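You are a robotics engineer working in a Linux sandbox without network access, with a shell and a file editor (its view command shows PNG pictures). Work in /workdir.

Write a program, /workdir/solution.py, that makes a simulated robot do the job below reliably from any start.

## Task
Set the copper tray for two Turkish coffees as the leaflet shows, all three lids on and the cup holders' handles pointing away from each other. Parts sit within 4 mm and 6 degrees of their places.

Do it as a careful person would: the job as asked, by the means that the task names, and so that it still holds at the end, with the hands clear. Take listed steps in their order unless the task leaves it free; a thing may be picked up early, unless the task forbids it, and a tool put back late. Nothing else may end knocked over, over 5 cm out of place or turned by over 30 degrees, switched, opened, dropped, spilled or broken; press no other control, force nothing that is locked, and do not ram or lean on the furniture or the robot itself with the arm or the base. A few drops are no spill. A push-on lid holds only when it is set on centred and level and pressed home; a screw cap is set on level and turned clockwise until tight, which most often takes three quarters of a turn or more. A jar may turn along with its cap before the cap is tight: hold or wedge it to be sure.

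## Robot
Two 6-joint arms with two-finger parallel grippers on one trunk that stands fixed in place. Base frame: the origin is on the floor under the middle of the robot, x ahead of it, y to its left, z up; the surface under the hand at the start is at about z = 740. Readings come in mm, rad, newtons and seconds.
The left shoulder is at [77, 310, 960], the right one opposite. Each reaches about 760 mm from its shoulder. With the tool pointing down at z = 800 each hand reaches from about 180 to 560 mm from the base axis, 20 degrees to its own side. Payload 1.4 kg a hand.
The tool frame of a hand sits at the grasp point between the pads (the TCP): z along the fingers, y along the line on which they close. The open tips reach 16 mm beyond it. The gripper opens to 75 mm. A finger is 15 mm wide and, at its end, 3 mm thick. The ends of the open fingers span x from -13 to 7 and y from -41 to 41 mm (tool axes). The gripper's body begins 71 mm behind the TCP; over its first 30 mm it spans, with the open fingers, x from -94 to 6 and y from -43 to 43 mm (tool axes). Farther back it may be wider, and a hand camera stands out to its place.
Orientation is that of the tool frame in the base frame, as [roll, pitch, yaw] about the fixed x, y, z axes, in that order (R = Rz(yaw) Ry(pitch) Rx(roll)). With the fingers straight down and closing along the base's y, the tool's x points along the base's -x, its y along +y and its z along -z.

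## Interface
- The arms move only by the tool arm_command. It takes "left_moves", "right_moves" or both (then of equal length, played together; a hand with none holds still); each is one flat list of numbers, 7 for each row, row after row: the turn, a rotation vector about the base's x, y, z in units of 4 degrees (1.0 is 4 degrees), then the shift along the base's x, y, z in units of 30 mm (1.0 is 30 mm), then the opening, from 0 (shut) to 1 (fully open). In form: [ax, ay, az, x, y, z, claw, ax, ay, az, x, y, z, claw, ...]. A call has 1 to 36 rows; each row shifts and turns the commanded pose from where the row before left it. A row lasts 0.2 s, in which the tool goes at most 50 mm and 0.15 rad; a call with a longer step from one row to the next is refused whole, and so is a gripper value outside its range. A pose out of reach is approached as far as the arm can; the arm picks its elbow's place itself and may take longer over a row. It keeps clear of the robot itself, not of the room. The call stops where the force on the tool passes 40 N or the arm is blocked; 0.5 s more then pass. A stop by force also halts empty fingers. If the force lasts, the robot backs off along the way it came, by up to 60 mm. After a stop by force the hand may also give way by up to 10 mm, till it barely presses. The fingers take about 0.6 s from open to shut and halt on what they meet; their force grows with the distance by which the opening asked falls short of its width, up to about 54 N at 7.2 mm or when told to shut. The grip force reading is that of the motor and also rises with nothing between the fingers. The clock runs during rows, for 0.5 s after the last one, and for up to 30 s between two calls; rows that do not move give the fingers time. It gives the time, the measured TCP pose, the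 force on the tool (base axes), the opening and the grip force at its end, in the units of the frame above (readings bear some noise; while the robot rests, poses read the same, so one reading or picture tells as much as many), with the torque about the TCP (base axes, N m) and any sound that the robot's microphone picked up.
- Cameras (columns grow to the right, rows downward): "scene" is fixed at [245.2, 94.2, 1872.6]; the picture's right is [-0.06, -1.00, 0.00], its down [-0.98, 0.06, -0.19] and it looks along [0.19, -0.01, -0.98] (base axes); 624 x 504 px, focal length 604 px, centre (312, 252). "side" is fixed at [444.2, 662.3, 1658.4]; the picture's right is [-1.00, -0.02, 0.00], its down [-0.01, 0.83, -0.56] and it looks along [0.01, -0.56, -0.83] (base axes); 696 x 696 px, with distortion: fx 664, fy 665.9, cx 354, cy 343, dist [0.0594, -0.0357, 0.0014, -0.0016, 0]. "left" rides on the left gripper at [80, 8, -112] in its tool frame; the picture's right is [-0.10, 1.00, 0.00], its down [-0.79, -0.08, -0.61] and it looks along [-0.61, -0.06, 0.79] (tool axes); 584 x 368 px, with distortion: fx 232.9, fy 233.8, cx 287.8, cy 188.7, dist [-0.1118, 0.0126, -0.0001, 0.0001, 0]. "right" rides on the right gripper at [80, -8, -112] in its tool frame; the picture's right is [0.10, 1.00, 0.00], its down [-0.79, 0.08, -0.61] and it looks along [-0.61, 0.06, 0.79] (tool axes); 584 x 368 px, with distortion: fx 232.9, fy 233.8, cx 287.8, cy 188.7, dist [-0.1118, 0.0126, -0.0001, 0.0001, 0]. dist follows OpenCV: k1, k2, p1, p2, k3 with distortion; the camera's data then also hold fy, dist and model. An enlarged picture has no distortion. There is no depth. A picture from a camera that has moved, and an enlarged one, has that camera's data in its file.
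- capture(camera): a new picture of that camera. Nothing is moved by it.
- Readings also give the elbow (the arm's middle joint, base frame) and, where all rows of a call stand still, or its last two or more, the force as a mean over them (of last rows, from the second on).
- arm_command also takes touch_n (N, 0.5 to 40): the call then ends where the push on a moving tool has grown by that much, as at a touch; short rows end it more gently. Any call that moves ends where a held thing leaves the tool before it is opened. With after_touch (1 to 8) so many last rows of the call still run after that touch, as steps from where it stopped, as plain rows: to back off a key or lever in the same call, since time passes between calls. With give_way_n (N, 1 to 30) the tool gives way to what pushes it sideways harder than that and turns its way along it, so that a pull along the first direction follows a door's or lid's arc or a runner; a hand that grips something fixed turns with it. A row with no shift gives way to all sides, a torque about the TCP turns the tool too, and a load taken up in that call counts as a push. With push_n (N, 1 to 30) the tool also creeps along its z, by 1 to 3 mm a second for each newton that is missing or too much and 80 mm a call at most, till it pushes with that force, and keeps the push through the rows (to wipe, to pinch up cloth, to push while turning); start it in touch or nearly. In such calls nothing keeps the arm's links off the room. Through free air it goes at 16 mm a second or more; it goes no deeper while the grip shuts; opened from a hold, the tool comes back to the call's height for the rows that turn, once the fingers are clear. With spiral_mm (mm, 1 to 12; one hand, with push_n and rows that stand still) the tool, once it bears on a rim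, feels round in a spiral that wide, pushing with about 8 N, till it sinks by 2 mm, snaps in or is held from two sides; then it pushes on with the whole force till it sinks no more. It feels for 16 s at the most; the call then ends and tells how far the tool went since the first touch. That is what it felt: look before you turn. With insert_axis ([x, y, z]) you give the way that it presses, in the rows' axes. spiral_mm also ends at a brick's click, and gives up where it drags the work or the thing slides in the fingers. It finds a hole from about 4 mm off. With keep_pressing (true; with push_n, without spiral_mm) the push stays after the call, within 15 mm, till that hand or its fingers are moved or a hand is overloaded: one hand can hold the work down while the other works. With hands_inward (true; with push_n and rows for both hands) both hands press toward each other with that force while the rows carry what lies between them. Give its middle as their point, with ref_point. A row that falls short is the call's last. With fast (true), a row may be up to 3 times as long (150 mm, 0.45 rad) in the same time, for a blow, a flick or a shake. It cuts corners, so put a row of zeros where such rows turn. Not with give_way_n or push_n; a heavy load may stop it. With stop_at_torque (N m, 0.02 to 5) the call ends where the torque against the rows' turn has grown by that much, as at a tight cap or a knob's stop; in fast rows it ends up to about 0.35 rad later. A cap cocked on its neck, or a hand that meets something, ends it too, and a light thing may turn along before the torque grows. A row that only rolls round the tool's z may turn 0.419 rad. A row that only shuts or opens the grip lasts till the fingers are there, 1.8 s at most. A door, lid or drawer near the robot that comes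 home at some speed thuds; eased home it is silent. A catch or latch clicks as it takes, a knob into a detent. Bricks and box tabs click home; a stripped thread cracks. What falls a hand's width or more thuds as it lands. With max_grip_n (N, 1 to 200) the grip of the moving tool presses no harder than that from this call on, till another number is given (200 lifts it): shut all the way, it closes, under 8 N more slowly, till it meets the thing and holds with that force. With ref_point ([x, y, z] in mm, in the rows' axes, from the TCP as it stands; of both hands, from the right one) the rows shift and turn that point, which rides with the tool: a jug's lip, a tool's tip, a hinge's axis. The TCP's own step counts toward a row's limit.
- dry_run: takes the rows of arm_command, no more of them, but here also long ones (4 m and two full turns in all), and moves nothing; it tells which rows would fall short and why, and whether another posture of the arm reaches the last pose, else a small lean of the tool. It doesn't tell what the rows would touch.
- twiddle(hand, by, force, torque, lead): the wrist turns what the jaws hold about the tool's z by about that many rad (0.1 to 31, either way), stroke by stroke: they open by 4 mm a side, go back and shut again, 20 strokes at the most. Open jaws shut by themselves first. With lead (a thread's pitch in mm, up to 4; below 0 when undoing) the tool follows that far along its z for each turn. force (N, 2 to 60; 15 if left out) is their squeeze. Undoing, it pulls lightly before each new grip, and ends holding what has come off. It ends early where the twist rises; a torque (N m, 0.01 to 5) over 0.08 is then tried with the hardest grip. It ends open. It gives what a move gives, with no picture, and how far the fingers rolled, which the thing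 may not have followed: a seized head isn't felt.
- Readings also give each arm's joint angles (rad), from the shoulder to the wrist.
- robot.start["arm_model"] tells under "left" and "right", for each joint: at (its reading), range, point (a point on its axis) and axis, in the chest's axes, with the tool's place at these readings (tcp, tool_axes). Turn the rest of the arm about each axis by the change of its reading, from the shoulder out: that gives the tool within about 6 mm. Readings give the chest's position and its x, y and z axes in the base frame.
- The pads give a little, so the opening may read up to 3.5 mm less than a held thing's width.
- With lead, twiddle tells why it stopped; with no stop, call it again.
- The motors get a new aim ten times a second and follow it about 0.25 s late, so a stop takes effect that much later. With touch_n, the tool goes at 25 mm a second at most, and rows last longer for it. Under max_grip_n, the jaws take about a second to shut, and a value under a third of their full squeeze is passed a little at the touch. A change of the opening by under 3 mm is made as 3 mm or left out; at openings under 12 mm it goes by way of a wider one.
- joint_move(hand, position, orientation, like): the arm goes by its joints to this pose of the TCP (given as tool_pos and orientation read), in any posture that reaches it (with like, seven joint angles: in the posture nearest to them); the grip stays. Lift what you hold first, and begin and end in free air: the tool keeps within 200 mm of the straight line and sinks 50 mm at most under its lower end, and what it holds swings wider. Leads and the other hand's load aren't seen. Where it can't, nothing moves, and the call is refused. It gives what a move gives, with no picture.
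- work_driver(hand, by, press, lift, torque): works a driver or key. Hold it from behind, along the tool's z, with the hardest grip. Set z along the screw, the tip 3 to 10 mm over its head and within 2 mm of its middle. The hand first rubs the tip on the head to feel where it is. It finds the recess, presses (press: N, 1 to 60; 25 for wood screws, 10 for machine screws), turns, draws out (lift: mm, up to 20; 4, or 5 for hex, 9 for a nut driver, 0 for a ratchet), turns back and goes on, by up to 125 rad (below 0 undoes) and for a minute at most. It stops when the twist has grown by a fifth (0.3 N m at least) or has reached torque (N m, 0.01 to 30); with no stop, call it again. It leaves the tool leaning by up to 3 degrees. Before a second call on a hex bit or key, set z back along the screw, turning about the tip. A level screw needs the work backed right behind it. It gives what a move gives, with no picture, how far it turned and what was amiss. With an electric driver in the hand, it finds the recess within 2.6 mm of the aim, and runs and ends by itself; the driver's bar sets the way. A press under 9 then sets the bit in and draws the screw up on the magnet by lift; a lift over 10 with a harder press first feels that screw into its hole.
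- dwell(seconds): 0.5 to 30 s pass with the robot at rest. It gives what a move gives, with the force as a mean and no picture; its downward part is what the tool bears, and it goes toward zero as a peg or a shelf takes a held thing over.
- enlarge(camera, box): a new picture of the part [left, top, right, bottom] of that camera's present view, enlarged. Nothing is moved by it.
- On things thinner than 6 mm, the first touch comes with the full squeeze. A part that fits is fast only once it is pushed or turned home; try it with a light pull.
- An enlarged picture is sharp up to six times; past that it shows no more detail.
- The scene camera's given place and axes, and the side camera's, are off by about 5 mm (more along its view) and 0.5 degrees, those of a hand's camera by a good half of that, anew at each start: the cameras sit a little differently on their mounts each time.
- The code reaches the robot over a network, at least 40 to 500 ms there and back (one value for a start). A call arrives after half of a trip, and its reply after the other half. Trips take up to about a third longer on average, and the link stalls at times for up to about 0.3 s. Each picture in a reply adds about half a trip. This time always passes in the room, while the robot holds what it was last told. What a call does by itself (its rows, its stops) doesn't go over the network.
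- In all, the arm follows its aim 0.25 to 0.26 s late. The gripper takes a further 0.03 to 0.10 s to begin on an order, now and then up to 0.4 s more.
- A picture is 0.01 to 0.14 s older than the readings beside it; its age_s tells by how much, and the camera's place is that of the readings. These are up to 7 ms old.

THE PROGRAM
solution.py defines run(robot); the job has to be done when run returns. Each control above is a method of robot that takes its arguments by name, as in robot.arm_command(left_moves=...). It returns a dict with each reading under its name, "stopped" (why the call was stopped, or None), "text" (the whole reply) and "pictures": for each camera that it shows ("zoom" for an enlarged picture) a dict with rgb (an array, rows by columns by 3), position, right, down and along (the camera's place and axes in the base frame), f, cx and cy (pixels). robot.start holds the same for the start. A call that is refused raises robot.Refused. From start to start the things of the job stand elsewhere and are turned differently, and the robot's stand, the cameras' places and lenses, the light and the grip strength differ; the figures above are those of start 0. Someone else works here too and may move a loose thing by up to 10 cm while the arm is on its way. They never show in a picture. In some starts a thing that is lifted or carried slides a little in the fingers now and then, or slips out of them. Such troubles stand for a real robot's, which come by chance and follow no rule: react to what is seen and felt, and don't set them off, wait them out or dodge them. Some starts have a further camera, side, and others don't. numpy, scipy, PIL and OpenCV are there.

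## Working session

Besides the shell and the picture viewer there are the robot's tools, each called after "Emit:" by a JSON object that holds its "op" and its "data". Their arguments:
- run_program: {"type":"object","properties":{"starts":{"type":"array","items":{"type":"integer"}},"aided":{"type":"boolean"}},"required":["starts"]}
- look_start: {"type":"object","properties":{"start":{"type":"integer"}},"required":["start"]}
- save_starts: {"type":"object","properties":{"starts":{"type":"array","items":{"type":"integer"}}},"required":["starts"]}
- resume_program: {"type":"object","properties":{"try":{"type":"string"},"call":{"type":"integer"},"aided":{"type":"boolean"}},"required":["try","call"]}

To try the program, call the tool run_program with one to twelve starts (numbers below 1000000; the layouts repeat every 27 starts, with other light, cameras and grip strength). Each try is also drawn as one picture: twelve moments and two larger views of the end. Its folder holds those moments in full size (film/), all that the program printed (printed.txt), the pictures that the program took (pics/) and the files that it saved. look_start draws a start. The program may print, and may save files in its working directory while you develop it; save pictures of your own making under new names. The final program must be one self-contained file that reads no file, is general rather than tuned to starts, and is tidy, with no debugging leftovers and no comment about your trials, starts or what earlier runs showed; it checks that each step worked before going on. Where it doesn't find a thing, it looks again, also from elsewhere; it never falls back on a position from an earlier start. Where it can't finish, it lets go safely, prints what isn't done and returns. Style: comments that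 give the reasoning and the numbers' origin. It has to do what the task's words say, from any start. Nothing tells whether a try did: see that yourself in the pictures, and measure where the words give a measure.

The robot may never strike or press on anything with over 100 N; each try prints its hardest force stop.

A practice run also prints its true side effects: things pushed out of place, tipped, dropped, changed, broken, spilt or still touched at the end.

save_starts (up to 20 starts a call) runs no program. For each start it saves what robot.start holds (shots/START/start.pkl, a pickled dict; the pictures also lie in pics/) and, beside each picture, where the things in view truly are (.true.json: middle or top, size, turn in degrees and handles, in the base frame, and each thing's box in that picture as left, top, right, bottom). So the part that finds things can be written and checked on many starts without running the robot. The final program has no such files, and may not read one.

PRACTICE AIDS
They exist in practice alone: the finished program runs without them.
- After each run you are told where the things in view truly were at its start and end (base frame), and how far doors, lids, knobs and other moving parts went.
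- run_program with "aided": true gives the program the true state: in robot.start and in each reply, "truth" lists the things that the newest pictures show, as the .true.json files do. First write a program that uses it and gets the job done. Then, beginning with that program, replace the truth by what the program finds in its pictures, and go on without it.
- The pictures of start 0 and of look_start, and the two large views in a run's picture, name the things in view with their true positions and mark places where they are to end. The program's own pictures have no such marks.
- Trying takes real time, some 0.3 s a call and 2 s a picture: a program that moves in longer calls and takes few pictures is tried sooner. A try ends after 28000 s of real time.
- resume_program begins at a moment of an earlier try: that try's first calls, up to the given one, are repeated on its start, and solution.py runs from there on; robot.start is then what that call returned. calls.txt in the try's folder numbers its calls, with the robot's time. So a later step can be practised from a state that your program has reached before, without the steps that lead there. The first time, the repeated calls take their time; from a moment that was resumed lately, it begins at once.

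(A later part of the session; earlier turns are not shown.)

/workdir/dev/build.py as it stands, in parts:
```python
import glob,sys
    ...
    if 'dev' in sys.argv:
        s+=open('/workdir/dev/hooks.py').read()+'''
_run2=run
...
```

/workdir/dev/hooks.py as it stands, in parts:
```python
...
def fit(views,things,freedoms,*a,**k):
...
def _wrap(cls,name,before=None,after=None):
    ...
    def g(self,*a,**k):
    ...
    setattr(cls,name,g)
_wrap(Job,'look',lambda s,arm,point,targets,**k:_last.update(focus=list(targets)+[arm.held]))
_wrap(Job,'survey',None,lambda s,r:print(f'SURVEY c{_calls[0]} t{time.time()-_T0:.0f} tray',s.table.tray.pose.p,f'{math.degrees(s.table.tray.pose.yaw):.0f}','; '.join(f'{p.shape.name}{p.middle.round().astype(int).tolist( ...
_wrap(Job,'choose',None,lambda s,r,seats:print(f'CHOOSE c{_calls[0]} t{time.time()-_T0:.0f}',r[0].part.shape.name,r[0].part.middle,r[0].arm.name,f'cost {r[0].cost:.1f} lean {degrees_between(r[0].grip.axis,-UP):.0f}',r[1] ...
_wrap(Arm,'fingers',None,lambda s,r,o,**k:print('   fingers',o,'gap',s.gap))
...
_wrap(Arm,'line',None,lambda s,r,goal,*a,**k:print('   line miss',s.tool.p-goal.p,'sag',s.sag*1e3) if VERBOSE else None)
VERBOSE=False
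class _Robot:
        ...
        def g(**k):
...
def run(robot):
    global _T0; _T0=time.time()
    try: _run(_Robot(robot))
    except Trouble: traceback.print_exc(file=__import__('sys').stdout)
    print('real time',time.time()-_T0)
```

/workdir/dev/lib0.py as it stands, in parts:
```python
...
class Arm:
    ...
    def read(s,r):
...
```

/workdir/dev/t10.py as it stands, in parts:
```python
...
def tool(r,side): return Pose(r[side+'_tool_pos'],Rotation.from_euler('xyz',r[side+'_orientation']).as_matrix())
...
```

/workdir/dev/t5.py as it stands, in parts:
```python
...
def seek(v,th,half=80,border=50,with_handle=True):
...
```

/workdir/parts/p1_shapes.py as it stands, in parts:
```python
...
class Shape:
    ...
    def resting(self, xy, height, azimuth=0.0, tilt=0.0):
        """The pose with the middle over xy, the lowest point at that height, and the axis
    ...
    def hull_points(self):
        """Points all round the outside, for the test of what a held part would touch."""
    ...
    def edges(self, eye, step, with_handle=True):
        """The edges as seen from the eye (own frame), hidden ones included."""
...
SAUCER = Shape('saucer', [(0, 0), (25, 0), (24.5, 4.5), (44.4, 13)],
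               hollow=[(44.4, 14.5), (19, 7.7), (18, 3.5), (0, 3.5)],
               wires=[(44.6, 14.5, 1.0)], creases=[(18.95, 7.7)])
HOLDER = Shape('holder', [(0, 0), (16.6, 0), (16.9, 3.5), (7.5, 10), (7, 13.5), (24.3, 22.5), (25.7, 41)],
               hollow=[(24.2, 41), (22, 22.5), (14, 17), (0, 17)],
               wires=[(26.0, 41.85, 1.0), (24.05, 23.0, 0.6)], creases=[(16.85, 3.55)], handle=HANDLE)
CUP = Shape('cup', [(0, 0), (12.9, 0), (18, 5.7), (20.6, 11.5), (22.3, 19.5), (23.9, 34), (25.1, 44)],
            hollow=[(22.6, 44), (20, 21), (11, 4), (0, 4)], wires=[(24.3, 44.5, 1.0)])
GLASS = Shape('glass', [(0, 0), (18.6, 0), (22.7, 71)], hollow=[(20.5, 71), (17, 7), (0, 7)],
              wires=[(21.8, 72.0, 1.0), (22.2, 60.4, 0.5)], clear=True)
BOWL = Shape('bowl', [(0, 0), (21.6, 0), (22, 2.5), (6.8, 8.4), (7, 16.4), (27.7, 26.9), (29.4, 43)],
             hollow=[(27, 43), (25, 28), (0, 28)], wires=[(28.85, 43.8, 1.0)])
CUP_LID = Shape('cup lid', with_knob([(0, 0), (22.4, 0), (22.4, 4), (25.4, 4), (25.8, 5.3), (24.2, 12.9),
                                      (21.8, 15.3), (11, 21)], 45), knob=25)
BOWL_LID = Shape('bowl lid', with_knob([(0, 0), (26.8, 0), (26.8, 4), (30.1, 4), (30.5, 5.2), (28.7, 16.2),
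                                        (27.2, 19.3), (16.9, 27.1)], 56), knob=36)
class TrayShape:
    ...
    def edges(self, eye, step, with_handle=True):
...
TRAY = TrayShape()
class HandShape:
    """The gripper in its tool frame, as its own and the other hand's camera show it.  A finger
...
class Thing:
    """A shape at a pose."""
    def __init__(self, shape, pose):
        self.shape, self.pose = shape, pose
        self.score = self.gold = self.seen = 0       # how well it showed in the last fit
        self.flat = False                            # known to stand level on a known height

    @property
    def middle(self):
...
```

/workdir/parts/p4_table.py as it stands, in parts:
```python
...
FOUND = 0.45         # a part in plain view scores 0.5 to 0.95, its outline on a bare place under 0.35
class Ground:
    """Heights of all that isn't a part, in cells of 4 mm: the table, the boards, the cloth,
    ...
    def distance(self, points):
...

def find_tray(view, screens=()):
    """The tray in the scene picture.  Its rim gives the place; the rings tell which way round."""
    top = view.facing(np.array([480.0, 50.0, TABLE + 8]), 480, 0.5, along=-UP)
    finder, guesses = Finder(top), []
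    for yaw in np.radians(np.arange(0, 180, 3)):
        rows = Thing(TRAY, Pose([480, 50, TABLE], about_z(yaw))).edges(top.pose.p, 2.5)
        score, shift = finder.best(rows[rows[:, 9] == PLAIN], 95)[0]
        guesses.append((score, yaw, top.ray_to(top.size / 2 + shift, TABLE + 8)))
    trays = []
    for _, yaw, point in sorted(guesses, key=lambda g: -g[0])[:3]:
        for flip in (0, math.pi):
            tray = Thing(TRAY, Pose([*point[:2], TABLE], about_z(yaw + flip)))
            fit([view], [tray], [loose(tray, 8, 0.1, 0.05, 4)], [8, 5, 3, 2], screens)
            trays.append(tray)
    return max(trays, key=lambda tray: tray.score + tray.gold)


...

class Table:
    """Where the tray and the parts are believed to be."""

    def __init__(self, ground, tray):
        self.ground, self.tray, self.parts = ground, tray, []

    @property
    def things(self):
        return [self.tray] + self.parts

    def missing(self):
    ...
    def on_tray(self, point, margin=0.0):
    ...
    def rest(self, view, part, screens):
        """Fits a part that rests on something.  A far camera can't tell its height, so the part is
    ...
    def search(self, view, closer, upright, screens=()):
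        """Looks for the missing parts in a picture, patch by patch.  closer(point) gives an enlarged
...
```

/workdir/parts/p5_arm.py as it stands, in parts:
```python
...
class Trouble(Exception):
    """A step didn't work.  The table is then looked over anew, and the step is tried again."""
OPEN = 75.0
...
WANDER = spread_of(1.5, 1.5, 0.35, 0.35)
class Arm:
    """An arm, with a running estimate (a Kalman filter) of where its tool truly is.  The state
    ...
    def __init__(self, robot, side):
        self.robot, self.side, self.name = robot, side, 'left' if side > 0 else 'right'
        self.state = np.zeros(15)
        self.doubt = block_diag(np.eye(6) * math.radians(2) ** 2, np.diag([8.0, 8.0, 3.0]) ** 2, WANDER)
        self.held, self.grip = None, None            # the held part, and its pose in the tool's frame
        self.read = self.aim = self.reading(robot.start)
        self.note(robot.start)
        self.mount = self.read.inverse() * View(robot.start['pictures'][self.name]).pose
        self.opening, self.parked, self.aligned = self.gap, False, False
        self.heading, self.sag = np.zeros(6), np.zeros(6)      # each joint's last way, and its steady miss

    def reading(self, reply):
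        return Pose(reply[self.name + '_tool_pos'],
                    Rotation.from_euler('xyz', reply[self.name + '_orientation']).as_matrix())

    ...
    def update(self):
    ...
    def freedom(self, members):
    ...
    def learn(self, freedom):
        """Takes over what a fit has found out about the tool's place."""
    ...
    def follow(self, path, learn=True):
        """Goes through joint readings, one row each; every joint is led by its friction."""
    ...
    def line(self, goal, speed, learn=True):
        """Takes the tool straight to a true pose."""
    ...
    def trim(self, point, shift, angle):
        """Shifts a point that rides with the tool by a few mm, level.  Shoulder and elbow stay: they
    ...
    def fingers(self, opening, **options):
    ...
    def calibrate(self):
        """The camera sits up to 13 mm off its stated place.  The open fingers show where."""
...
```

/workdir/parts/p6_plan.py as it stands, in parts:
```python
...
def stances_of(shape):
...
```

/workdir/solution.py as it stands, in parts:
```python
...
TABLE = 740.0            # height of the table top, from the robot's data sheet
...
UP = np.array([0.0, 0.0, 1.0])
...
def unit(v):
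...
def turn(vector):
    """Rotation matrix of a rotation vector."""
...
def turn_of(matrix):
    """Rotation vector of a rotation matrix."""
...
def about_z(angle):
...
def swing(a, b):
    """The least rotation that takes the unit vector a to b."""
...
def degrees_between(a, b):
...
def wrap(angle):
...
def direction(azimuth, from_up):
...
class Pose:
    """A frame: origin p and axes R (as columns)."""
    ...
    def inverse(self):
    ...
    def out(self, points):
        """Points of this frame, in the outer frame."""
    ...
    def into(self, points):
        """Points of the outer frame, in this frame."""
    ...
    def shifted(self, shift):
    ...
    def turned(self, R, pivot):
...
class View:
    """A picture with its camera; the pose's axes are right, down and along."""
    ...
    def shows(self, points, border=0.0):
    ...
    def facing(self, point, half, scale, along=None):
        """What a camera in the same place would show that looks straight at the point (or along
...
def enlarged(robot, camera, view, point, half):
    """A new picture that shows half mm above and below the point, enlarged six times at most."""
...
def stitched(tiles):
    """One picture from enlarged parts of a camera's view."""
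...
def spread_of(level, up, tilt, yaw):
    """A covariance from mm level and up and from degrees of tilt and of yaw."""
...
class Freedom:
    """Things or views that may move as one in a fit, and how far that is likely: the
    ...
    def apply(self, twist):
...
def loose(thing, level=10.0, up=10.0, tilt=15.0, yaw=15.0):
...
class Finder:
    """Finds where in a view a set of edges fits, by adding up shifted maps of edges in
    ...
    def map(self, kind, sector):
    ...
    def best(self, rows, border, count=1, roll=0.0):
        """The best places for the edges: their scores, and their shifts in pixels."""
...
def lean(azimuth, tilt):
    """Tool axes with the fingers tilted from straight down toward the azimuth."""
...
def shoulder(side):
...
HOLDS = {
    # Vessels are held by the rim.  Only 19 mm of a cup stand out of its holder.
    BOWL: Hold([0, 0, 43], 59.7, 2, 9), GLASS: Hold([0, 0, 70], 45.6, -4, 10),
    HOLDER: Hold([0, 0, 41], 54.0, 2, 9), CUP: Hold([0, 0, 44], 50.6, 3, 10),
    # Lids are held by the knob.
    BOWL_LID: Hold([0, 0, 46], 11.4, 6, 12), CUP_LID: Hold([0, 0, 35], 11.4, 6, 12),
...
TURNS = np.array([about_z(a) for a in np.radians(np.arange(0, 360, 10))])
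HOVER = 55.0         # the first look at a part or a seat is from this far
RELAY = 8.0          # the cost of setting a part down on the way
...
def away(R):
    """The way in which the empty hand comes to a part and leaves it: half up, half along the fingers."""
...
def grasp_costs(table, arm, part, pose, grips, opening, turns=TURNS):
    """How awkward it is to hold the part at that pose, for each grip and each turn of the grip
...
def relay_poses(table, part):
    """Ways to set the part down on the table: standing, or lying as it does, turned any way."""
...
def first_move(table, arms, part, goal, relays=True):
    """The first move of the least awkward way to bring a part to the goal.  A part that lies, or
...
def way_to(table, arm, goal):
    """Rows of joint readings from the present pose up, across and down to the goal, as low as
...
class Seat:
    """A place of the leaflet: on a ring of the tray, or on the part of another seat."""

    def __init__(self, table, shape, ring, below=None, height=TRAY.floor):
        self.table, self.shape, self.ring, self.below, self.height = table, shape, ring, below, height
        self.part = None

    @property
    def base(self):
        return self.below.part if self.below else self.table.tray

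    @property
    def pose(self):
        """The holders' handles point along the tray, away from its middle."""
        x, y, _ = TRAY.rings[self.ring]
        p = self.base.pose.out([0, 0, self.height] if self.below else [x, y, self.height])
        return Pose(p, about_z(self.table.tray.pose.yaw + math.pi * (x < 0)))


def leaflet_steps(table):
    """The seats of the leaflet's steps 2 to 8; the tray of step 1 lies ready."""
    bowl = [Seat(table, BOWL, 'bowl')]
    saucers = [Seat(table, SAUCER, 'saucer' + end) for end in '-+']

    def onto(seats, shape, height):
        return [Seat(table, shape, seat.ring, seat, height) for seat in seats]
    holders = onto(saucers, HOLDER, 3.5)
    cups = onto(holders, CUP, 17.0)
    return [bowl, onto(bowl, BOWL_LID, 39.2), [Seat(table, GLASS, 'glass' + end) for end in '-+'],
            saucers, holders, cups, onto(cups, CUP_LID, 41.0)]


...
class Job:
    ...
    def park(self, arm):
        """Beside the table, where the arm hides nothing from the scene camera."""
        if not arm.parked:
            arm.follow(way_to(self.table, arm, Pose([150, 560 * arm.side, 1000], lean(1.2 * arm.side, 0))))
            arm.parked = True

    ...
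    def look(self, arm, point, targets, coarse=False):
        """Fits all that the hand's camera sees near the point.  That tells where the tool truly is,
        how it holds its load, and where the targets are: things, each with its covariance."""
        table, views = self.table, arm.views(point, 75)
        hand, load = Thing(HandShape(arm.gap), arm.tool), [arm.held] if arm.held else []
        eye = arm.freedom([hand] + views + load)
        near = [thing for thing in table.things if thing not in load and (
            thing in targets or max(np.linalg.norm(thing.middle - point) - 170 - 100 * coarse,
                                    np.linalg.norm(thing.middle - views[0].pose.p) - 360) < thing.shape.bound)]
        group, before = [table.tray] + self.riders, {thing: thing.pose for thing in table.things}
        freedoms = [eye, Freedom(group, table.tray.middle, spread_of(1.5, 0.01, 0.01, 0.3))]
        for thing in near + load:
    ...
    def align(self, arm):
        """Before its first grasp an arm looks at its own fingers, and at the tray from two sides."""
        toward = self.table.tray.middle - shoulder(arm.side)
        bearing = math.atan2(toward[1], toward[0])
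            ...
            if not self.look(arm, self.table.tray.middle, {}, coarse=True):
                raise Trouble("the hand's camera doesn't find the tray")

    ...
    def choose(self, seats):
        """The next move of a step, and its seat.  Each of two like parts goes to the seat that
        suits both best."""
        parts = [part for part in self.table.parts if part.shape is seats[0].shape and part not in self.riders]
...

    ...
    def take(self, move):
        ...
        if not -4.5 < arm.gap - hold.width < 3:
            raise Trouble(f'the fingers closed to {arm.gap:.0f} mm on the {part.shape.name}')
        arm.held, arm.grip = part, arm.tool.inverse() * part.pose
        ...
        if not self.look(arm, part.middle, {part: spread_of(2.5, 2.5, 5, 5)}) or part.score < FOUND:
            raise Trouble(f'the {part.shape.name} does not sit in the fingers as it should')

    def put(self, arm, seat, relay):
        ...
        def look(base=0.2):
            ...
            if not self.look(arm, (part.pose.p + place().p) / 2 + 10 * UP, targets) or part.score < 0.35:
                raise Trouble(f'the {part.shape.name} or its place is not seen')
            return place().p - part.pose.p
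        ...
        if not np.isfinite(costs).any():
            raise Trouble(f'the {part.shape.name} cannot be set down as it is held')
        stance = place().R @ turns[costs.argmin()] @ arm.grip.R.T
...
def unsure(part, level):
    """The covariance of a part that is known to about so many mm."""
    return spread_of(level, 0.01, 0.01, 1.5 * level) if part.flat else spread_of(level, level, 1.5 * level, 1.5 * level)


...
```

```bash
cd /workdir && cat > parts/p7_job.py <<'E'


# ------------------------------------------------------------------ the job

class Seat:
    """A place of the leaflet: on a ring of the tray, or on the part of another seat."""

    def __init__(self, table, shape, ring, below=None, height=TRAY.floor):
        self.table, self.shape, self.ring, self.below, self.height = table, shape, ring, below, height
        self.part = None

    @property
    def base(self):
        return self.below.part if self.below else self.table.tray

    @property
    def pose(self):
        """The holders' handles point along the tray, away from its middle."""
        x, y, _ = TRAY.rings[self.ring]
        p = self.base.pose.out([0, 0, self.height] if self.below else [x, y, self.height])
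        return Pose(p, about_z(self.table.tray.pose.yaw + math.pi * (x < 0)))

    def errors(self, part):
        """How far the part is from sitting here: mm aside, and degrees of its handle."""
        twist = math.degrees(wrap(part.pose.yaw - self.pose.yaw)) if part.shape is HOLDER else 0.0
        return np.linalg.norm((part.middle - self.pose.p)[:2]), abs(twist)

    def blocked_by(self, part):
        return self.shape.distance(self.pose.into(part.pose.out(part.shape.hull_points()))).min() < 3


def leaflet_steps(table):
    """The seats of the leaflet's steps 2 to 8; the tray of step 1 lies ready."""
    bowl = [Seat(table, BOWL, 'bowl')]
    saucers = [Seat(table, SAUCER, 'saucer' + end) for end in '-+']

    def onto(seats, shape, height):
        return [Seat(table, shape, seat.ring, seat, height) for seat in seats]
    holders = onto(saucers, HOLDER, 3.5)
    cups = onto(holders, CUP, 17.0)
    return [bowl, onto(bowl, BOWL_LID, 39.2), [Seat(table, GLASS, 'glass' + end) for end in '-+'],
            saucers, holders, cups, onto(cups, CUP_LID, 40.5)]


def unsure(part, level):
    """The covariance of a part that is known to about so many mm."""
    return spread_of(level, 0.01, 0.01, 1.5 * level) if part.flat else spread_of(level, level, 1.5 * level, 1.5 * level)


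GRIP_FORCE = 20.0        # ample for parts of 100 g at most, and far from what would crack porcelain
TRIES = 25               # of mishaps, after which the job is given up
MOVES = 45               # twelve are needed when nothing has to be set down on the way


class Job:
    def __init__(self, robot):
        self.robot, self.table, self.steps = robot, None, []
        self.arms = [Arm(robot, 1), Arm(robot, -1)]
        self.stale = True              # the map has to be made anew before the next move
        self.mishaps = []              # those since a part was last set on its seat
        self.moves = 0

    @property
    def seats(self):
        return [seat for step in self.steps for seat in step]

    @property
    def riders(self):
        return [seat.part for seat in self.seats if seat.part]

    @property
    def loose_parts(self):
        return [part for part in self.table.parts if part not in self.riders]

    # -------------------------------------------------------------- going about

    def travel(self, arm, goal):
        for other in self.arms:
            if other is not arm:
                self.park(other)
        arm.follow(way_to(self.table, arm, goal))

    def park(self, arm):
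        """Beside the table, where the arm hides nothing from the scene camera."""
        if not arm.parked:
            arm.follow(way_to(self.table, arm, Pose([150, 560 * arm.side, 1000], lean(1.2 * arm.side, 0))))
            arm.parked = True

    # -------------------------------------------------------------- looking from above

    def survey(self):
        """Finds the tray and all the parts with the scene camera, and what it misses with the hands'."""
        for arm in self.arms:
            self.park(arm)
        wide = View(self.robot.start['pictures']['scene'])
        w, h = (wide.size // 3).tolist()
        view = View(stitched([self.robot.enlarge(camera='scene', box=[i * w, j * h, i * w + w, j * h + h])
                              ['pictures']['zoom'] for i in range(3) for j in range(3)]))

        def closer(point):
            return enlarged(self.robot, 'scene', wide, point, 70)
        if self.table is None:
            self.table = Table(Ground(view), find_tray(view))
            self.steps = leaflet_steps(self.table)
        else:
            self.table.ground = Ground(view)
            self.follow_tray(view)
            self.recheck(closer)
        for upright in (True, False):
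            if self.table.missing():
                self.table.search(view, closer, upright)
        for arm in self.arms:
            self.scout(arm)
        self.stale = False

    def follow_tray(self, view):
        """Fits the tray with all that stands on it, and looks for it anew if it has been moved."""
        tray, group = self.table.tray, [self.table.tray] + self.riders
        for anew in (False, True):
            if anew:
                motion = find_tray(view, like=tray).pose * tray.pose.inverse()
                for thing in group:
                    thing.pose = motion * thing.pose
            fit([view], group, [Freedom(group, tray.middle, spread_of(3, 0.01, 0.01, 1))], [6, 4, 2.5, 1.5], self.table.parts)
            if tray.score > FOUND:
                return
        raise Trouble('the tray is not found')

    def recheck(self, closer):
        """Forgets the parts that are no longer where they were, and frees the seats of those that are off."""
        table = self.table
        for seat in self.seats:
            if seat.part and seat.base is None:
                seat.part = None
            elif seat.part:
                part, known = seat.part, seat.part.pose
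                fit([closer(part.middle)], [part], [Freedom([part], part.middle, unsure(part, 2))], [5, 3, 1.5], table.parts)
                aside, twist = seat.errors(part)
                if part.seen < 25:                 # it is hidden by what stands on it
                    part.pose = known
                elif part.score < 0.3 or aside > 4 or twist > 5.5:
                    seat.part = None
        for part in self.loose_parts:
            zoom = closer(part.middle)
            if zoom.shows(part.middle, 40)[0]:
                if table.on_tray(part.middle):     # it may stand on another part, so its height is kept
                    fit([zoom], [part], [loose(part, 3, 0.3, 3, 5)], [5, 3, 1.5], table.parts)
                else:
                    table.rest(zoom, part, table.parts)
                if part.score < FOUND and (part.seen > 25 or not table.on_tray(part.middle)):
                    table.parts.remove(part)
            elif part.doubted:
                table.parts.remove(part)

    # -------------------------------------------------------------- looking with a hand

    def scout(self, arm):
        """Looks for missing parts over the arm's half of the table, from the outer side inward."""
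        table = self.table
        for bearing in np.radians([25, -15, -55]) * arm.side:
            if not table.missing():
                return
            self.align(arm)
            p = shoulder(arm.side) + 270 * direction(bearing, math.pi / 2)
            self.travel(arm, Pose([*p[:2], 950], lean(bearing, -0.15)))
            ahead = np.array([*p[:2], TABLE]) + 150 * direction(bearing, math.pi / 2)
            self.look(arm, ahead, {}, astray=40)
            wide = arm.views(ahead, 75)[1]
            for upright in (True, False):
                if table.missing():
                    table.search(wide, lambda point: enlarged(self.robot, arm.name, wide, point, 70), upright,
                                 [Thing(HandShape(arm.gap), arm.tool)])

    def align(self, arm):
        """Before its first grasp an arm looks at its own fingers, and at the tray from two sides."""
        if arm.aligned:
            return
        toward = self.table.tray.middle - shoulder(arm.side)
        bearing = math.atan2(toward[1], toward[0])
        arm.opening = OPEN
        for reach, twist, tilt, height in ((340, 0.0, 0.0, 940), (430, -0.7 * arm.side, 0.3, 900)):
            p = shoulder(arm.side) + reach * direction(bearing - 0.25 * twist, math.pi / 2)
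            self.travel(arm, Pose([*p[:2], height], lean(bearing + twist, tilt)))
            arm.calibrated = arm.calibrated or arm.calibrate()
            if not self.look(arm, self.table.tray.middle, {}, astray=50):
                raise Trouble("the hand's camera doesn't find the tray")
        arm.aligned = True

    def look(self, arm, point, targets, astray=0):
        """Fits all that the hand's camera sees near the point.  That tells where the tool truly is,
        how it holds its load, and where the targets are: things, each with its covariance.
        The picture may be astray mm off the map."""
        views = arm.views(point, 75)
        if not (self.match(arm, views, point, targets, astray) or self.match(arm, views, point, targets, astray + 15)):
            return False
        for thing in {*targets, arm.held} - {None, self.table.tray, *self.riders}:
            if thing.score < FOUND:                # it has slid in the fingers, or was mapped from afar
                seek(views[0], thing, [Thing(HandShape(arm.gap), arm.tool)] + self.table.parts,
                     arm.tool if thing is arm.held else None)
                if thing is arm.held:
                    arm.grip = arm.tool.inverse() * thing.pose
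                self.match(arm, views, point, targets, 0)
        return True

    def match(self, arm, views, point, targets, astray):
        table, load = self.table, [arm.held] if arm.held else []
        hand = Thing(HandShape(arm.gap), arm.tool)
        arm.update()
        for view in views:
            view.pose = arm.tool * arm.mount
        near = [thing for thing in table.things if thing not in load and (
            thing in targets or max(np.linalg.norm(thing.middle - point) - 170 - 2 * astray,
                                    np.linalg.norm(thing.middle - views[0].pose.p) - 360 - astray) < thing.shape.bound)]
        group, before = [table.tray] + self.riders, {thing: thing.pose for thing in table.things}
        eye = arm.freedom([hand] + views + load)
        freedoms = [eye, Freedom(group, table.tray.middle, spread_of(1.5, 0.01, 0.01, 0.3))]
        for thing in near + load:
            if thing in load:
                freedoms.append(Freedom(load, arm.tool.p, targets.get(thing, spread_of(1.5, 1.5, 2.5, 2.5))))
            elif thing in targets and thing is not table.tray:
                freedoms.append(Freedom([thing], thing.middle, targets[thing]))
            elif thing not in group:
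                freedoms.append(Freedom([thing], thing.middle, unsure(thing, 2)))
        screens = [hand] + near + load
        if astray and near:
            turn_onto(eye, views[1], near, screens, astray)
        doubt = max(math.sqrt(np.trace(f.covariance[:3, :3]) / 3 + 100 ** 2 * f.covariance[3, 3] * (f is eye))
                    for f in freedoms)
        fit(views, near + load, freedoms, np.geomspace(np.clip(2.5 * doubt, 4, 10), 1.5, 5), screens)
        agreed = sum((thing.score - 0.35) * thing.seen for thing in near) > -5
        for thing, pose in before.items():
            if not (agreed and (thing in targets or thing in group or thing in load)):
                thing.pose = pose
        if agreed:
            if load:
                arm.grip = hand.pose.inverse() * arm.held.pose
            arm.learn(eye)
            for thing in near:                     # each is doubted once; the scene camera has the last word
                if (thing.seen > 40 and thing.score < 0.2 and thing not in targets and not thing.doubted
                        and np.linalg.norm(thing.middle - views[0].pose.p) < 300):
                    thing.doubted = self.stale = True
        return agreed

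    # -------------------------------------------------------------- choosing what to do

    def choose(self, seats):
        """The next move of a step, and its seat.  Each of two like parts goes to the seat that
        suits both best.  What is in the way is put aside first."""
        shape = seats[0].shape
        parts = [part for part in self.loose_parts if part.shape is shape]
        for seat in seats:
            for part in sorted(self.loose_parts, key=lambda part: -part.middle[2]):
                if seat.blocked_by(part):
                    if part.shape is not shape:
                        return self.aside(part), None
                    parts, seats = [part], [seat]
        if not parts:
            raise Trouble(f'no {shape.name} is found')
        for relays in (False, True):
            moves = {(part, seat): first_move(self.table, self.arms, part, seat.pose, relays)
                     for part in parts for seat in seats}
            pairs = min((list(zip(parts, order)) for order in (seats, seats[::-1])),
                        key=lambda pairs: sum(min(moves[pair].cost, 99) for pair in pairs))
            part, seat = min(pairs, key=lambda pair: moves[pair].cost)
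            if moves[part, seat].cost < RELAY + 2:
                break
        if self.topmost(part) is not part:
            return self.aside(part), None
        if np.isfinite(moves[part, seat].cost):
            return moves[part, seat], seat
        for other in sorted(self.loose_parts, key=lambda other: np.linalg.norm(other.middle - part.middle))[1:]:
            if np.linalg.norm(other.middle - part.middle) < 130:
                return self.aside(other), None
        raise Trouble(f'no grasp takes the {shape.name} to its place')

    def topmost(self, part):
        """The highest of the parts that stand in or on this one, or itself."""
        return max((other for other in self.loose_parts
                    if np.linalg.norm((other.middle - part.middle)[:2]) < part.shape.radius - 5),
                   key=lambda other: other.middle[2])

    def aside(self, part):
        move = first_move(self.table, self.arms, self.topmost(part), None)
        if not np.isfinite(move.cost):
            raise Trouble(f'a {move.part.shape.name} is in the way and cannot be moved')
        return move

    # -------------------------------------------------------------- taking and setting down

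    def take(self, move):
        arm, part, hold = move.arm, move.part, HOLDS[move.part.shape]

        def over(distance):
            pose = part.pose * move.stance.open * move.grip
            return pose.shifted(distance * away(part.shape, pose.R))

        def find(level):
            if not self.look(arm, part.middle, {part: unsure(part, level)}) or part.score < FOUND or self.stale:
                part.doubted = True
                raise Trouble(f'the {part.shape.name} or a thing near it is not where it was')
        arm.opening, arm.busy_with = hold.opening, part.shape
        self.travel(arm, over(HOVER))
        find(4)
        arm.line(over(20), 12)
        find(2)
        arm.line(over(0), 7)
        find(1.5)
        for _ in range(4):
            miss = over(0).p - arm.tool.p
            if np.linalg.norm(miss[:2]) > 1.2:
                arm.trim(arm.tool.p, miss, np.zeros(3))
            elif abs(miss[2]) > 1.5:
                arm.line(arm.tool.shifted(miss), 4)
        grip, lifted = arm.tool.inverse() * part.pose, part.pose * move.stance.shut
        arm.fingers(0, max_grip_n=GRIP_FORCE)
        if not max(hold.width - 4.5, 1.2) < arm.gap < hold.width + 3:      # the pads give by up to 3.5 mm
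            raise Trouble(f'the fingers closed to {arm.gap:.0f} mm on the {part.shape.name}')
        if part.shape is SAUCER:                           # the pinch turns its wall between the pads
            grip = Pose(move.grip.inverse().p + [grip.p[0] - (move.stance.open * move.grip).inverse().p[0], 0, 0],
                        move.grip.R.T)
        grip.p[1] = move.grip.inverse().p[1]               # the fingers draw it to their middle
        arm.held, arm.grip, part.flat = part, grip, False
        arm.line((lifted * grip.inverse()).shifted((15 + hold.entry) * UP), 8)
        if not self.look(arm, part.middle, {part: spread_of(2.5, 2.5, 5, 5)}) or part.score < FOUND:
            raise Trouble(f'the {part.shape.name} does not sit in the fingers as it should')

    def stance_for(self, arm, place):
        """The best stance for letting the load go at that place, and its cost."""
        part = arm.held
        stances = TURNS[:1] if part.shape is HOLDER else stances_of(part.shape)
        costs = grasp_costs(self.table, arm, part, place, [arm.grip.inverse()], HOLDS[part.shape].release, stances)[0]
        return costs.min(), stances[costs.argmin()]

    def put(self, arm, seat, relay=None):
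        """Sets the load on its seat, or down on the table at the relay pose."""
        part, hold = arm.held, HOLDS[arm.held.shape]
        cost, stance = self.stance_for(arm, relay or seat.pose)
        if not np.isfinite(cost):
            raise Trouble(f'the {part.shape.name} cannot be set down as it is held')
        axes = ((relay or seat.pose) * stance.shut).R @ arm.grip.R.T

        def place():
            return (relay or seat.pose) * stance.shut

        def over(height):
            """The tool's pose that has the load so high over its place.  A round part may have any turn."""
            goal, R = place(), axes @ arm.grip.R
            if part.shape is not HOLDER:
                goal = Pose(goal.p, swing(R[:, 2], goal.axis) @ R)
            return goal.shifted(height * UP) * arm.grip.inverse()

        def off():
            miss = place().p - part.pose.p
            return np.linalg.norm(miss[:2]), -miss[2], math.degrees(np.linalg.norm(turn_of(over(0).R @ arm.tool.R.T)))

        def look(base=0.2):
            targets = {} if relay else {seat.base: spread_of(base, 0.01, 0.01, 0.01)}
            seen = self.look(arm, (part.pose.p + place().p) / 2 + 10 * UP, targets)
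            if not relay and (not seen or part.score < 0.35):
                raise Trouble(f'the {part.shape.name} or its place is not seen')
        self.travel(arm, over(hold.entry + 30))
        look(base=1.5)
        for _ in range(4):
            arm.line(over(hold.entry), 8)
            for _ in range(3):
                look()
                aside, above, askew = off()
                if relay and aside < 4 or aside < 1 and askew < 1.5:
                    break
                if above < hold.entry - 3:
                    arm.line(over(hold.entry), 8)
                for _ in range(3):
                    if off()[0] > 0.7 or off()[2] > 1:
                        arm.trim(part.pose.p, place().p - part.pose.p, turn_of(over(0).R @ arm.tool.R.T))
            # The aim lies 3 mm too deep, which the soft arm turns into a push of a newton or two.
            arm.line(arm.tool.shifted(place().p - part.pose.p - 3 * UP), 5, learn=False)
            look()
            aside, above, askew = off()
            if above < 3 if relay else aside < 2.2 and above < 1.5 and askew < 3:
                break
        else:
            if above > 5 and not relay:
                raise Trouble(f'the {part.shape.name} does not go down into its place')
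        self.let_go(arm, stance)
        self.look(arm, part.middle, {part: spread_of(2, 1.5, 3, 3)})
        settled = part.score > 0.35 and part.tilt < 4 and abs(part.pose.p[2] - (relay or seat.pose).p[2]) < 2.5
        if settled:
            part.flat, part.pose = True, part.shape.resting(part.middle, (relay or seat.pose).p[2], part.pose.yaw)
        arm.line(arm.tool.shifted(25 * away(part.shape, arm.tool.R)), 12)
        arm.busy_with = None
        if not self.look(arm, part.middle, {part: unsure(part, 1.5)}) or part.score < 0.35:
            part.doubted = True
            raise Trouble(f'the {part.shape.name} is not where it was set down')
        if not relay:
            aside, twist = seat.errors(part)
            if settled and aside < 3 and twist < 4:        # the task allows 4 mm and 6 degrees
                seat.part, self.mishaps = part, []

    @staticmethod
    def let_go(arm, stance):
        """Opens the fingers and draws them back.  A saucer's rim rides down on the lower finger."""
        part, grip, arm.held = arm.held, arm.grip, None
        arm.fingers(HOLDS[part.shape].release)
        if stance.slant:
            part.pose = part.pose * stance.shut.inverse()
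            arm.line(part.pose * stance.open * grip.inverse(), 4, learn=False)
        arm.line(arm.tool.shifted(20 * away(part.shape, arm.tool.R)), 7, learn=False)

    # -------------------------------------------------------------- the whole of it

    def free_hands(self):
        """After a mishap: sets down what is still held, and draws the hands back."""
        for arm in self.arms:
            if arm.held:
                arm.fingers(0)
                if arm.gap > 1.2:
                    arm.line(arm.tool.shifted(10 * UP), 8, learn=False)
                    places = [pose * stance.open for pose in relay_poses(self.table, arm.held)
                              for stance in (TURNS[::3] if arm.held.shape is HOLDER else TURNS[:1])]
                    self.put(arm, None, min(places, key=lambda pose: self.stance_for(arm, pose)[0]
                                            + np.linalg.norm(pose.p - arm.tool.p) / 200))
                else:                                      # it has slipped out, and may lie anywhere
                    self.table.parts.remove(arm.held)
                    arm.held, arm.busy_with = None, None
            if arm.busy_with:
                arm.fingers(HOLDS[arm.busy_with].release)
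                arm.line(arm.tool.shifted(40 * away(arm.busy_with, arm.tool.R)), 10, learn=False)
                arm.busy_with = None

    def open_seats(self):
        """The empty seats of the first step that isn't done."""
        return next((seats for step in self.steps if (seats := [seat for seat in step if not seat.part])), [])

    def work(self):
        """Goes on till a last look from above finds every part on its seat."""
        while self.moves < MOVES:
            if self.stale or not self.open_seats():
                self.survey()
                if not self.open_seats():
                    return
            move, seat = self.choose(self.open_seats())
            if not move.arm.aligned:
                self.align(move.arm)
                continue
            self.moves += 1
            self.take(move)
            self.put(move.arm, seat, move.relay)


def run(robot):
    job = Job(robot)
    for _ in range(TRIES):
        try:
            job.free_hands()
            job.work()
            break
        except (Trouble, robot.Refused) as trouble:
            print('Trouble:', trouble)
            job.stale = True
            job.mishaps.append(str(trouble))
            if len(job.mishaps) > 6:
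                break
            if len(job.mishaps) % 3 == 0:          # the arms' idea of their own places may be at fault
                for arm in job.arms:
                    arm.forget()
    undone = [seat.shape.name for seat in job.seats if not seat.part]
    print('Not done: ' + ', '.join(undone) if undone or not job.seats else 'Done: the tray is set.')
E
python - <<'E'
import re
s=open('/workdir/parts/p4_table.py').read()
s=s.replace('''def find_tray(view, screens=()):
    """The tray in the scene picture.  Its rim gives the place; the rings tell which way round."""''','''def find_tray(view, like=None):
    """The tray in the scene picture.  Its rim gives the place.  The rings tell which way round it
    is; if they are covered, it is taken to lie about like before."""''')
s=s.replace('''        for flip in (0, math.pi):
            tray = Thing(TRAY, Pose([*point[:2], TABLE], about_z(yaw + flip)))
            fit([view], [tray], [loose(tray, 8, 0.1, 0.05, 4)], [8, 5, 3, 2], screens)
            trays.append(tray)
''','''        for flip in (0, math.pi):
            if like is None or math.cos(yaw + flip - like.pose.yaw) >= 0:
                tray = Thing(TRAY, Pose([*point[:2], TABLE], about_z(yaw + flip)))
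                fit([view], [tray], [loose(tray, 8, 0.1, 0.05, 4)], [8, 5, 3, 2])
                trays.append(tray)
''')
s=s.replace('''class Table:
''','''def seek(view, part, screens, tool=None):
    """Looks for a part within 20 mm of where it should show, and keeps the best fit.  One that a
    tool holds may also have swung about the line between the pads."""
    start, finder = part.pose, Finder(view.facing(part.middle, 80, 1.0))
    found = [(part.score, start)]
    for angle in np.radians([0, -12, 12, -25, 25] if tool else [0]):
        part.pose = start.turned(turn(angle * tool.R[:, 1]), tool.p) if tool else start
        shift = finder.best(part.edges(view.pose.p, 4.0, screens), 60)[0][1]
        shift = finder.view.pose.R[:, :2] @ shift
        ray, held_by = unit(part.middle - view.pose.p), tool.R[:, 1] if tool else UP
        if abs(ray @ held_by) > 0.3:               # it stays between the pads, or on what it stands on
            shift -= ray * (shift @ held_by) / (ray @ held_by)
        part.pose = part.pose.shifted(shift)
        fit([view], [part], [loose(part, 4, 4, 7, 7) if tool or not part.flat else loose(part, 4, 0.1, 0.1, 10)],
            [5, 3, 2, 1.5], screens)
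        found.append((part.score, part.pose))
    part.score, part.pose = max(found, key=lambda f: f[0])


def turn_onto(eye, view, things, screens, astray):
    """Turns a hand's camera till its picture, which may be astray mm off, roughly agrees with the map."""
    rows = np.vstack([thing.edges(view.pose.p, 4.0, screens) for thing in things])
    rows = rows[view.shows(rows[:, :3], 10)]
    if len(rows):
        finder = Finder(view.facing(rows[:, :3].mean(axis=0), 210 + astray, 1.0))
        (_, shift), roll = max(((finder.best(rows, 210, 1, roll)[0], roll)
                                for roll in np.radians(np.arange(-(astray // 7), astray // 7 + 1))),
                               key=lambda found: found[0][0])
        angle = finder.view.pose.R @ [*(shift[::-1] * [1, -1] / finder.view.f), -roll]
        eye.apply(np.r_[np.cross(angle, eye.pivot - view.pose.p), angle])


class Table:
''',1)
open('/workdir/parts/p4_table.py','w').write(s)
s=open('/workdir/parts/p1_shapes.py').read()
s=s.replace('''        self.flat = False                            # known to stand level on a known height
''','''        self.flat = False                            # known to stand level on a known height
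        self.doubted = False                         # a hand's camera has missed it at this pose
''')
open('/workdir/parts/p1_shapes.py','w').write(s)
s=open('/workdir/parts/p5_arm.py').read()
s=s.replace('''        self.state = np.zeros(15)
        self.doubt = block_diag(np.eye(6) * math.radians(2) ** 2, np.diag([8.0, 8.0, 3.0]) ** 2, WANDER)
        self.held, self.grip = None, None            # the held part, and its pose in the tool's frame
''','''        self.state = np.zeros(15)
        self.forget()
        self.held, self.grip = None, None            # the held part, and its pose in the tool's frame
        self.busy_with = None                        # the shape of the part that the fingers are near
''')
s=s.replace("self.opening, self.parked, self.aligned = self.gap, False, False","self.opening, self.parked, self.calibrated = self.gap, False, False")
s=s.replace('''    def reading(self, reply):''','''    def forget(self):
        self.doubt = block_diag(np.eye(6) * math.radians(2) ** 2, np.diag([8.0, 8.0, 3.0]) ** 2, WANDER)
        self.aligned = False

    def reading(self, reply):''')
open('/workdir/parts/p5_arm.py','w').write(s)
s=open('/workdir/dev/hooks.py').read()
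s=s.replace("_wrap(Job,'look',lambda s,arm,point,targets,**k:","_wrap(Job,'look',lambda s,arm,point,targets,*a,**k:")
s=s.replace('''lean {degrees_between(r[0].grip.axis,-UP):.0f}',r[1].ring,''','''lean {degrees_between((r[0].part.pose*r[0].stance.open*r[0].grip).axis,-UP):.0f}',r[1] and r[1].ring,''')
s=s.replace("VERBOSE=False","""def _placed(s,r,arm,seat,relay=None):
    p=_last['load']; g=relay or seat.pose
    print(f'PUT c{_calls[0]}',p.shape.name,'relay' if relay else 'ok' if seat.part else 'REJECT',p.pose.p-g.p,f'tilt {p.tilt:.1f} score {p.score:.2f} yaw {math.degrees(wrap(p.pose.yaw-g.yaw)) if p.shape is HOLDER else 0:.1f}')
_wrap(Job,'put',lambda s,arm,*a:_last.update(load=arm.held),_placed)
_wrap(Job,'recheck',None,lambda s,r,c:print('   recheck',' '.join(f'{t.part.shape.name}:{t.part.score:.2f}/{t.part.seen}/{t.errors(t.part)[0]:.1f}' for t in s.seats if t.part)))
_wrap(Arm,'trim',None,lambda s,r,p,shift,angle:print('   trim',shift,np.degrees(angle)))
VERBOSE=False""")
open('/workdir/dev/hooks.py','w').write(s)
E
python dev/build.py dev; python -m pyflakes solution.py 2>&1 | head
```

```text
1917 lines
python3.13: No module named pyflakes
```

Emit:
{"op": "run_program", "data": {"starts": [2,3]}}

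```text
start 2: the program ran to its end; ended at 1841 s after 1386 calls; force stops 2, the hardest at 40 N; side effects: none; picture: runs/022_start2/film.png
truly, at the start (base frame, mm): copper coffee tray middle [465.0, 99.0, 747.0], turned -173.0 degrees; metal saucer middle [457.0, 310.0, 756.0], turned -90.0 degrees; cup holder middle [457.0, 433.0, 769.0], turned -37.0 degrees; porcelain cup middle [550.0, 300.0, 770.0], turned -90.0 degrees; small cup lid middle [570.0, 451.0, 770.0], turned 7.0 degrees; small water glass middle [675.0, 408.0, 784.0], turned 74.0 degrees; metal saucer middle [410.0, -197.0, 756.0], turned 17.0 degrees; cup holder middle [420.0, -303.0, 769.0], turned -88.0 degrees; porcelain cup middle [520.0, -190.0, 770.0], turned -84.0 degrees; small cup lid middle [543.0, -325.0, 770.0], turned 131.0 degrees; small water glass middle [624.0, -290.0, 784.0], turned -84.0 degrees; footed sweet bowl middle [625.0, 331.0, 770.0], turned -165.0 degrees; large sweet lid middle [597.0, -204.0, 776.0], turned 17.0 degrees; cup board middle [545.0, 355.0, 744.0], turned -90.0 degrees
truly, at the end (base frame, mm): copper coffee tray middle [391.0, 1.0, 747.0], turned 162.0 degrees; metal saucer middle [318.0, 62.0, 752.0], turned 152.0 degrees; cup holder middle [497.0, 5.0, 769.0], turned -24.0 degrees; porcelain cup middle [487.0, 10.0, 784.0], turned 34.0 degrees; small cup lid middle [558.0, 459.0, 770.0], turned 6.0 degrees; small water glass middle [451.0, -80.0, 780.0], turned -148.0 degrees; metal saucer middle [488.0, 9.0, 752.0], turned 13.0 degrees; cup holder middle [309.0, 65.0, 769.0], turned 163.0 degrees; porcelain cup middle [319.0, 62.0, 784.0], turned 14.0 degrees; small cup lid middle [329.0, -259.0, 763.0],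 turned 160.0 degrees; small water glass middle [294.0, -30.0, 780.0], turned -121.0 degrees; footed sweet bowl middle [380.0, -35.0, 766.0], turned 169.0 degrees; large sweet lid middle [379.0, -35.0, 810.0], turned -56.0 degrees; cup board middle [532.0, 363.0, 744.0], turned -90.0 degrees; coffee service leaflet middle [813.0, 75.0, 873.0], turned -89.0 degrees; sweets board middle [520.0, -252.0, 744.0], turned -84.0 degrees
Trouble: the glass does not sit in the fingers as it should
Trouble: the glass does not go down into its place
Trouble: the left arm was stopped: stopped in row 31 (left hand): the force on the tool passed its limit at 40 N (the readings are from after the stop); the commanded pose is now the measured one
Trouble: the glass is not where it was set down
Trouble: the right arm was stopped: stopped in row 32 (right hand): the force on the tool passed its limit at 40 N (the readings are from after the stop); the commanded pose is now the measured one
Trouble: the cup or a thing near it is not where it was
Trouble: the cup lid does not go down into its place
Trouble: the cup lid or a thing near it is not where it was
Trouble: the fingers closed to 0 mm on the cup lid
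Trouble: the fingers closed to 0 mm on the cup lid
Trouble: the tray is not found
Trouble: the tray is not found
Trouble: the tray is not found
Not done: cup lid, cup lid
real time 2644.094198703766

start 3: the program ran to its end; ended at 2580 s after 2502 calls; force stops 0; side effects: none; picture: runs/022_start3/film.png
truly, at the start (base frame, mm): copper coffee tray middle [520.0, 67.0, 747.0], turned -90.0 degrees; metal saucer middle [420.0, 291.0, 756.0], turned -94.0 degrees; cup holder middle [400.0, 426.0, 769.0], turned -134.0 degrees; porcelain cup middle [523.0, 309.0, 770.0], turned -92.0 degrees; small cup lid middle [530.0, 390.0, 770.0], turned -98.0 degrees; small water glass middle [616.0, 438.0, 784.0], turned -63.0 degrees; metal saucer middle [394.0, -190.0, 754.0], turned 72.0 degrees; cup holder middle [404.0, -333.0, 769.0], turned -112.0 degrees; porcelain cup middle [518.0, -199.0, 770.0], turned 171.0 degrees; small cup lid middle [590.0, -314.0, 770.0], turned 104.0 degrees; small water glass middle [666.0, -266.0, 784.0], turned -164.0 degrees; footed sweet bowl middle [616.0, 311.0, 770.0], turned -92.0 degrees; large sweet lid middle [639.0, -145.0, 776.0], turned -149.0 degrees; sweets board middle [545.0, -225.0, 744.0], turned -90.0 degrees; cup board middle [520.0, 364.0, 744.0], turned -92.0 degrees
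truly, at the end (base frame, mm): copper coffee tray middle [551.0, 45.0, 747.0], turned -86.0 degrees; metal saucer middle [324.0, 212.0, 748.0], turned -37.0 degrees; cup holder middle [400.0, 426.0, 769.0], turned -134.0 degrees; porcelain cup middle [523.0, 309.0, 770.0], turned -92.0 degrees; small cup lid middle [530.0, 390.0, 770.0], turned -98.0 degrees; small water glass middle [603.0, 132.0, 780.0], turned -118.0 degrees; metal saucer middle [520.0, -47.0, 752.0], turned 55.0 degrees; cup holder middle [405.0, -335.0, 769.0], turned -111.0 degrees; porcelain cup middle [518.0, -201.0, 770.0], turned 171.0 degrees; small cup lid middle [591.0, -316.0, 770.0], turned 104.0 degrees; small water glass middle [614.0, -32.0, 780.0], turned -150.0 degrees; footed sweet bowl middle [585.0, 48.0, 766.0], turned -130.0 degrees; large sweet lid middle [585.0, 48.0, 810.0], turned -108.0 degrees; sweets board middle [546.0, -227.0, 744.0], turned -90.0 degrees; coffee service leaflet middle [815.0, 43.0, 873.0], turned -89.0 degrees; cup board middle [520.0, 364.0, 744.0], turned -92.0 degrees
Trouble: the saucer or a thing near it is not where it was
Trouble: the saucer or a thing near it is not where it was
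Trouble: the saucer or a thing near it is not where it was
Trouble: the saucer does not go down into its place
Trouble: the saucer does not go down into its place
Not done: saucer, saucer, holder, holder, cup, cup, cup lid, cup lid
real time 3771.692544937134
```

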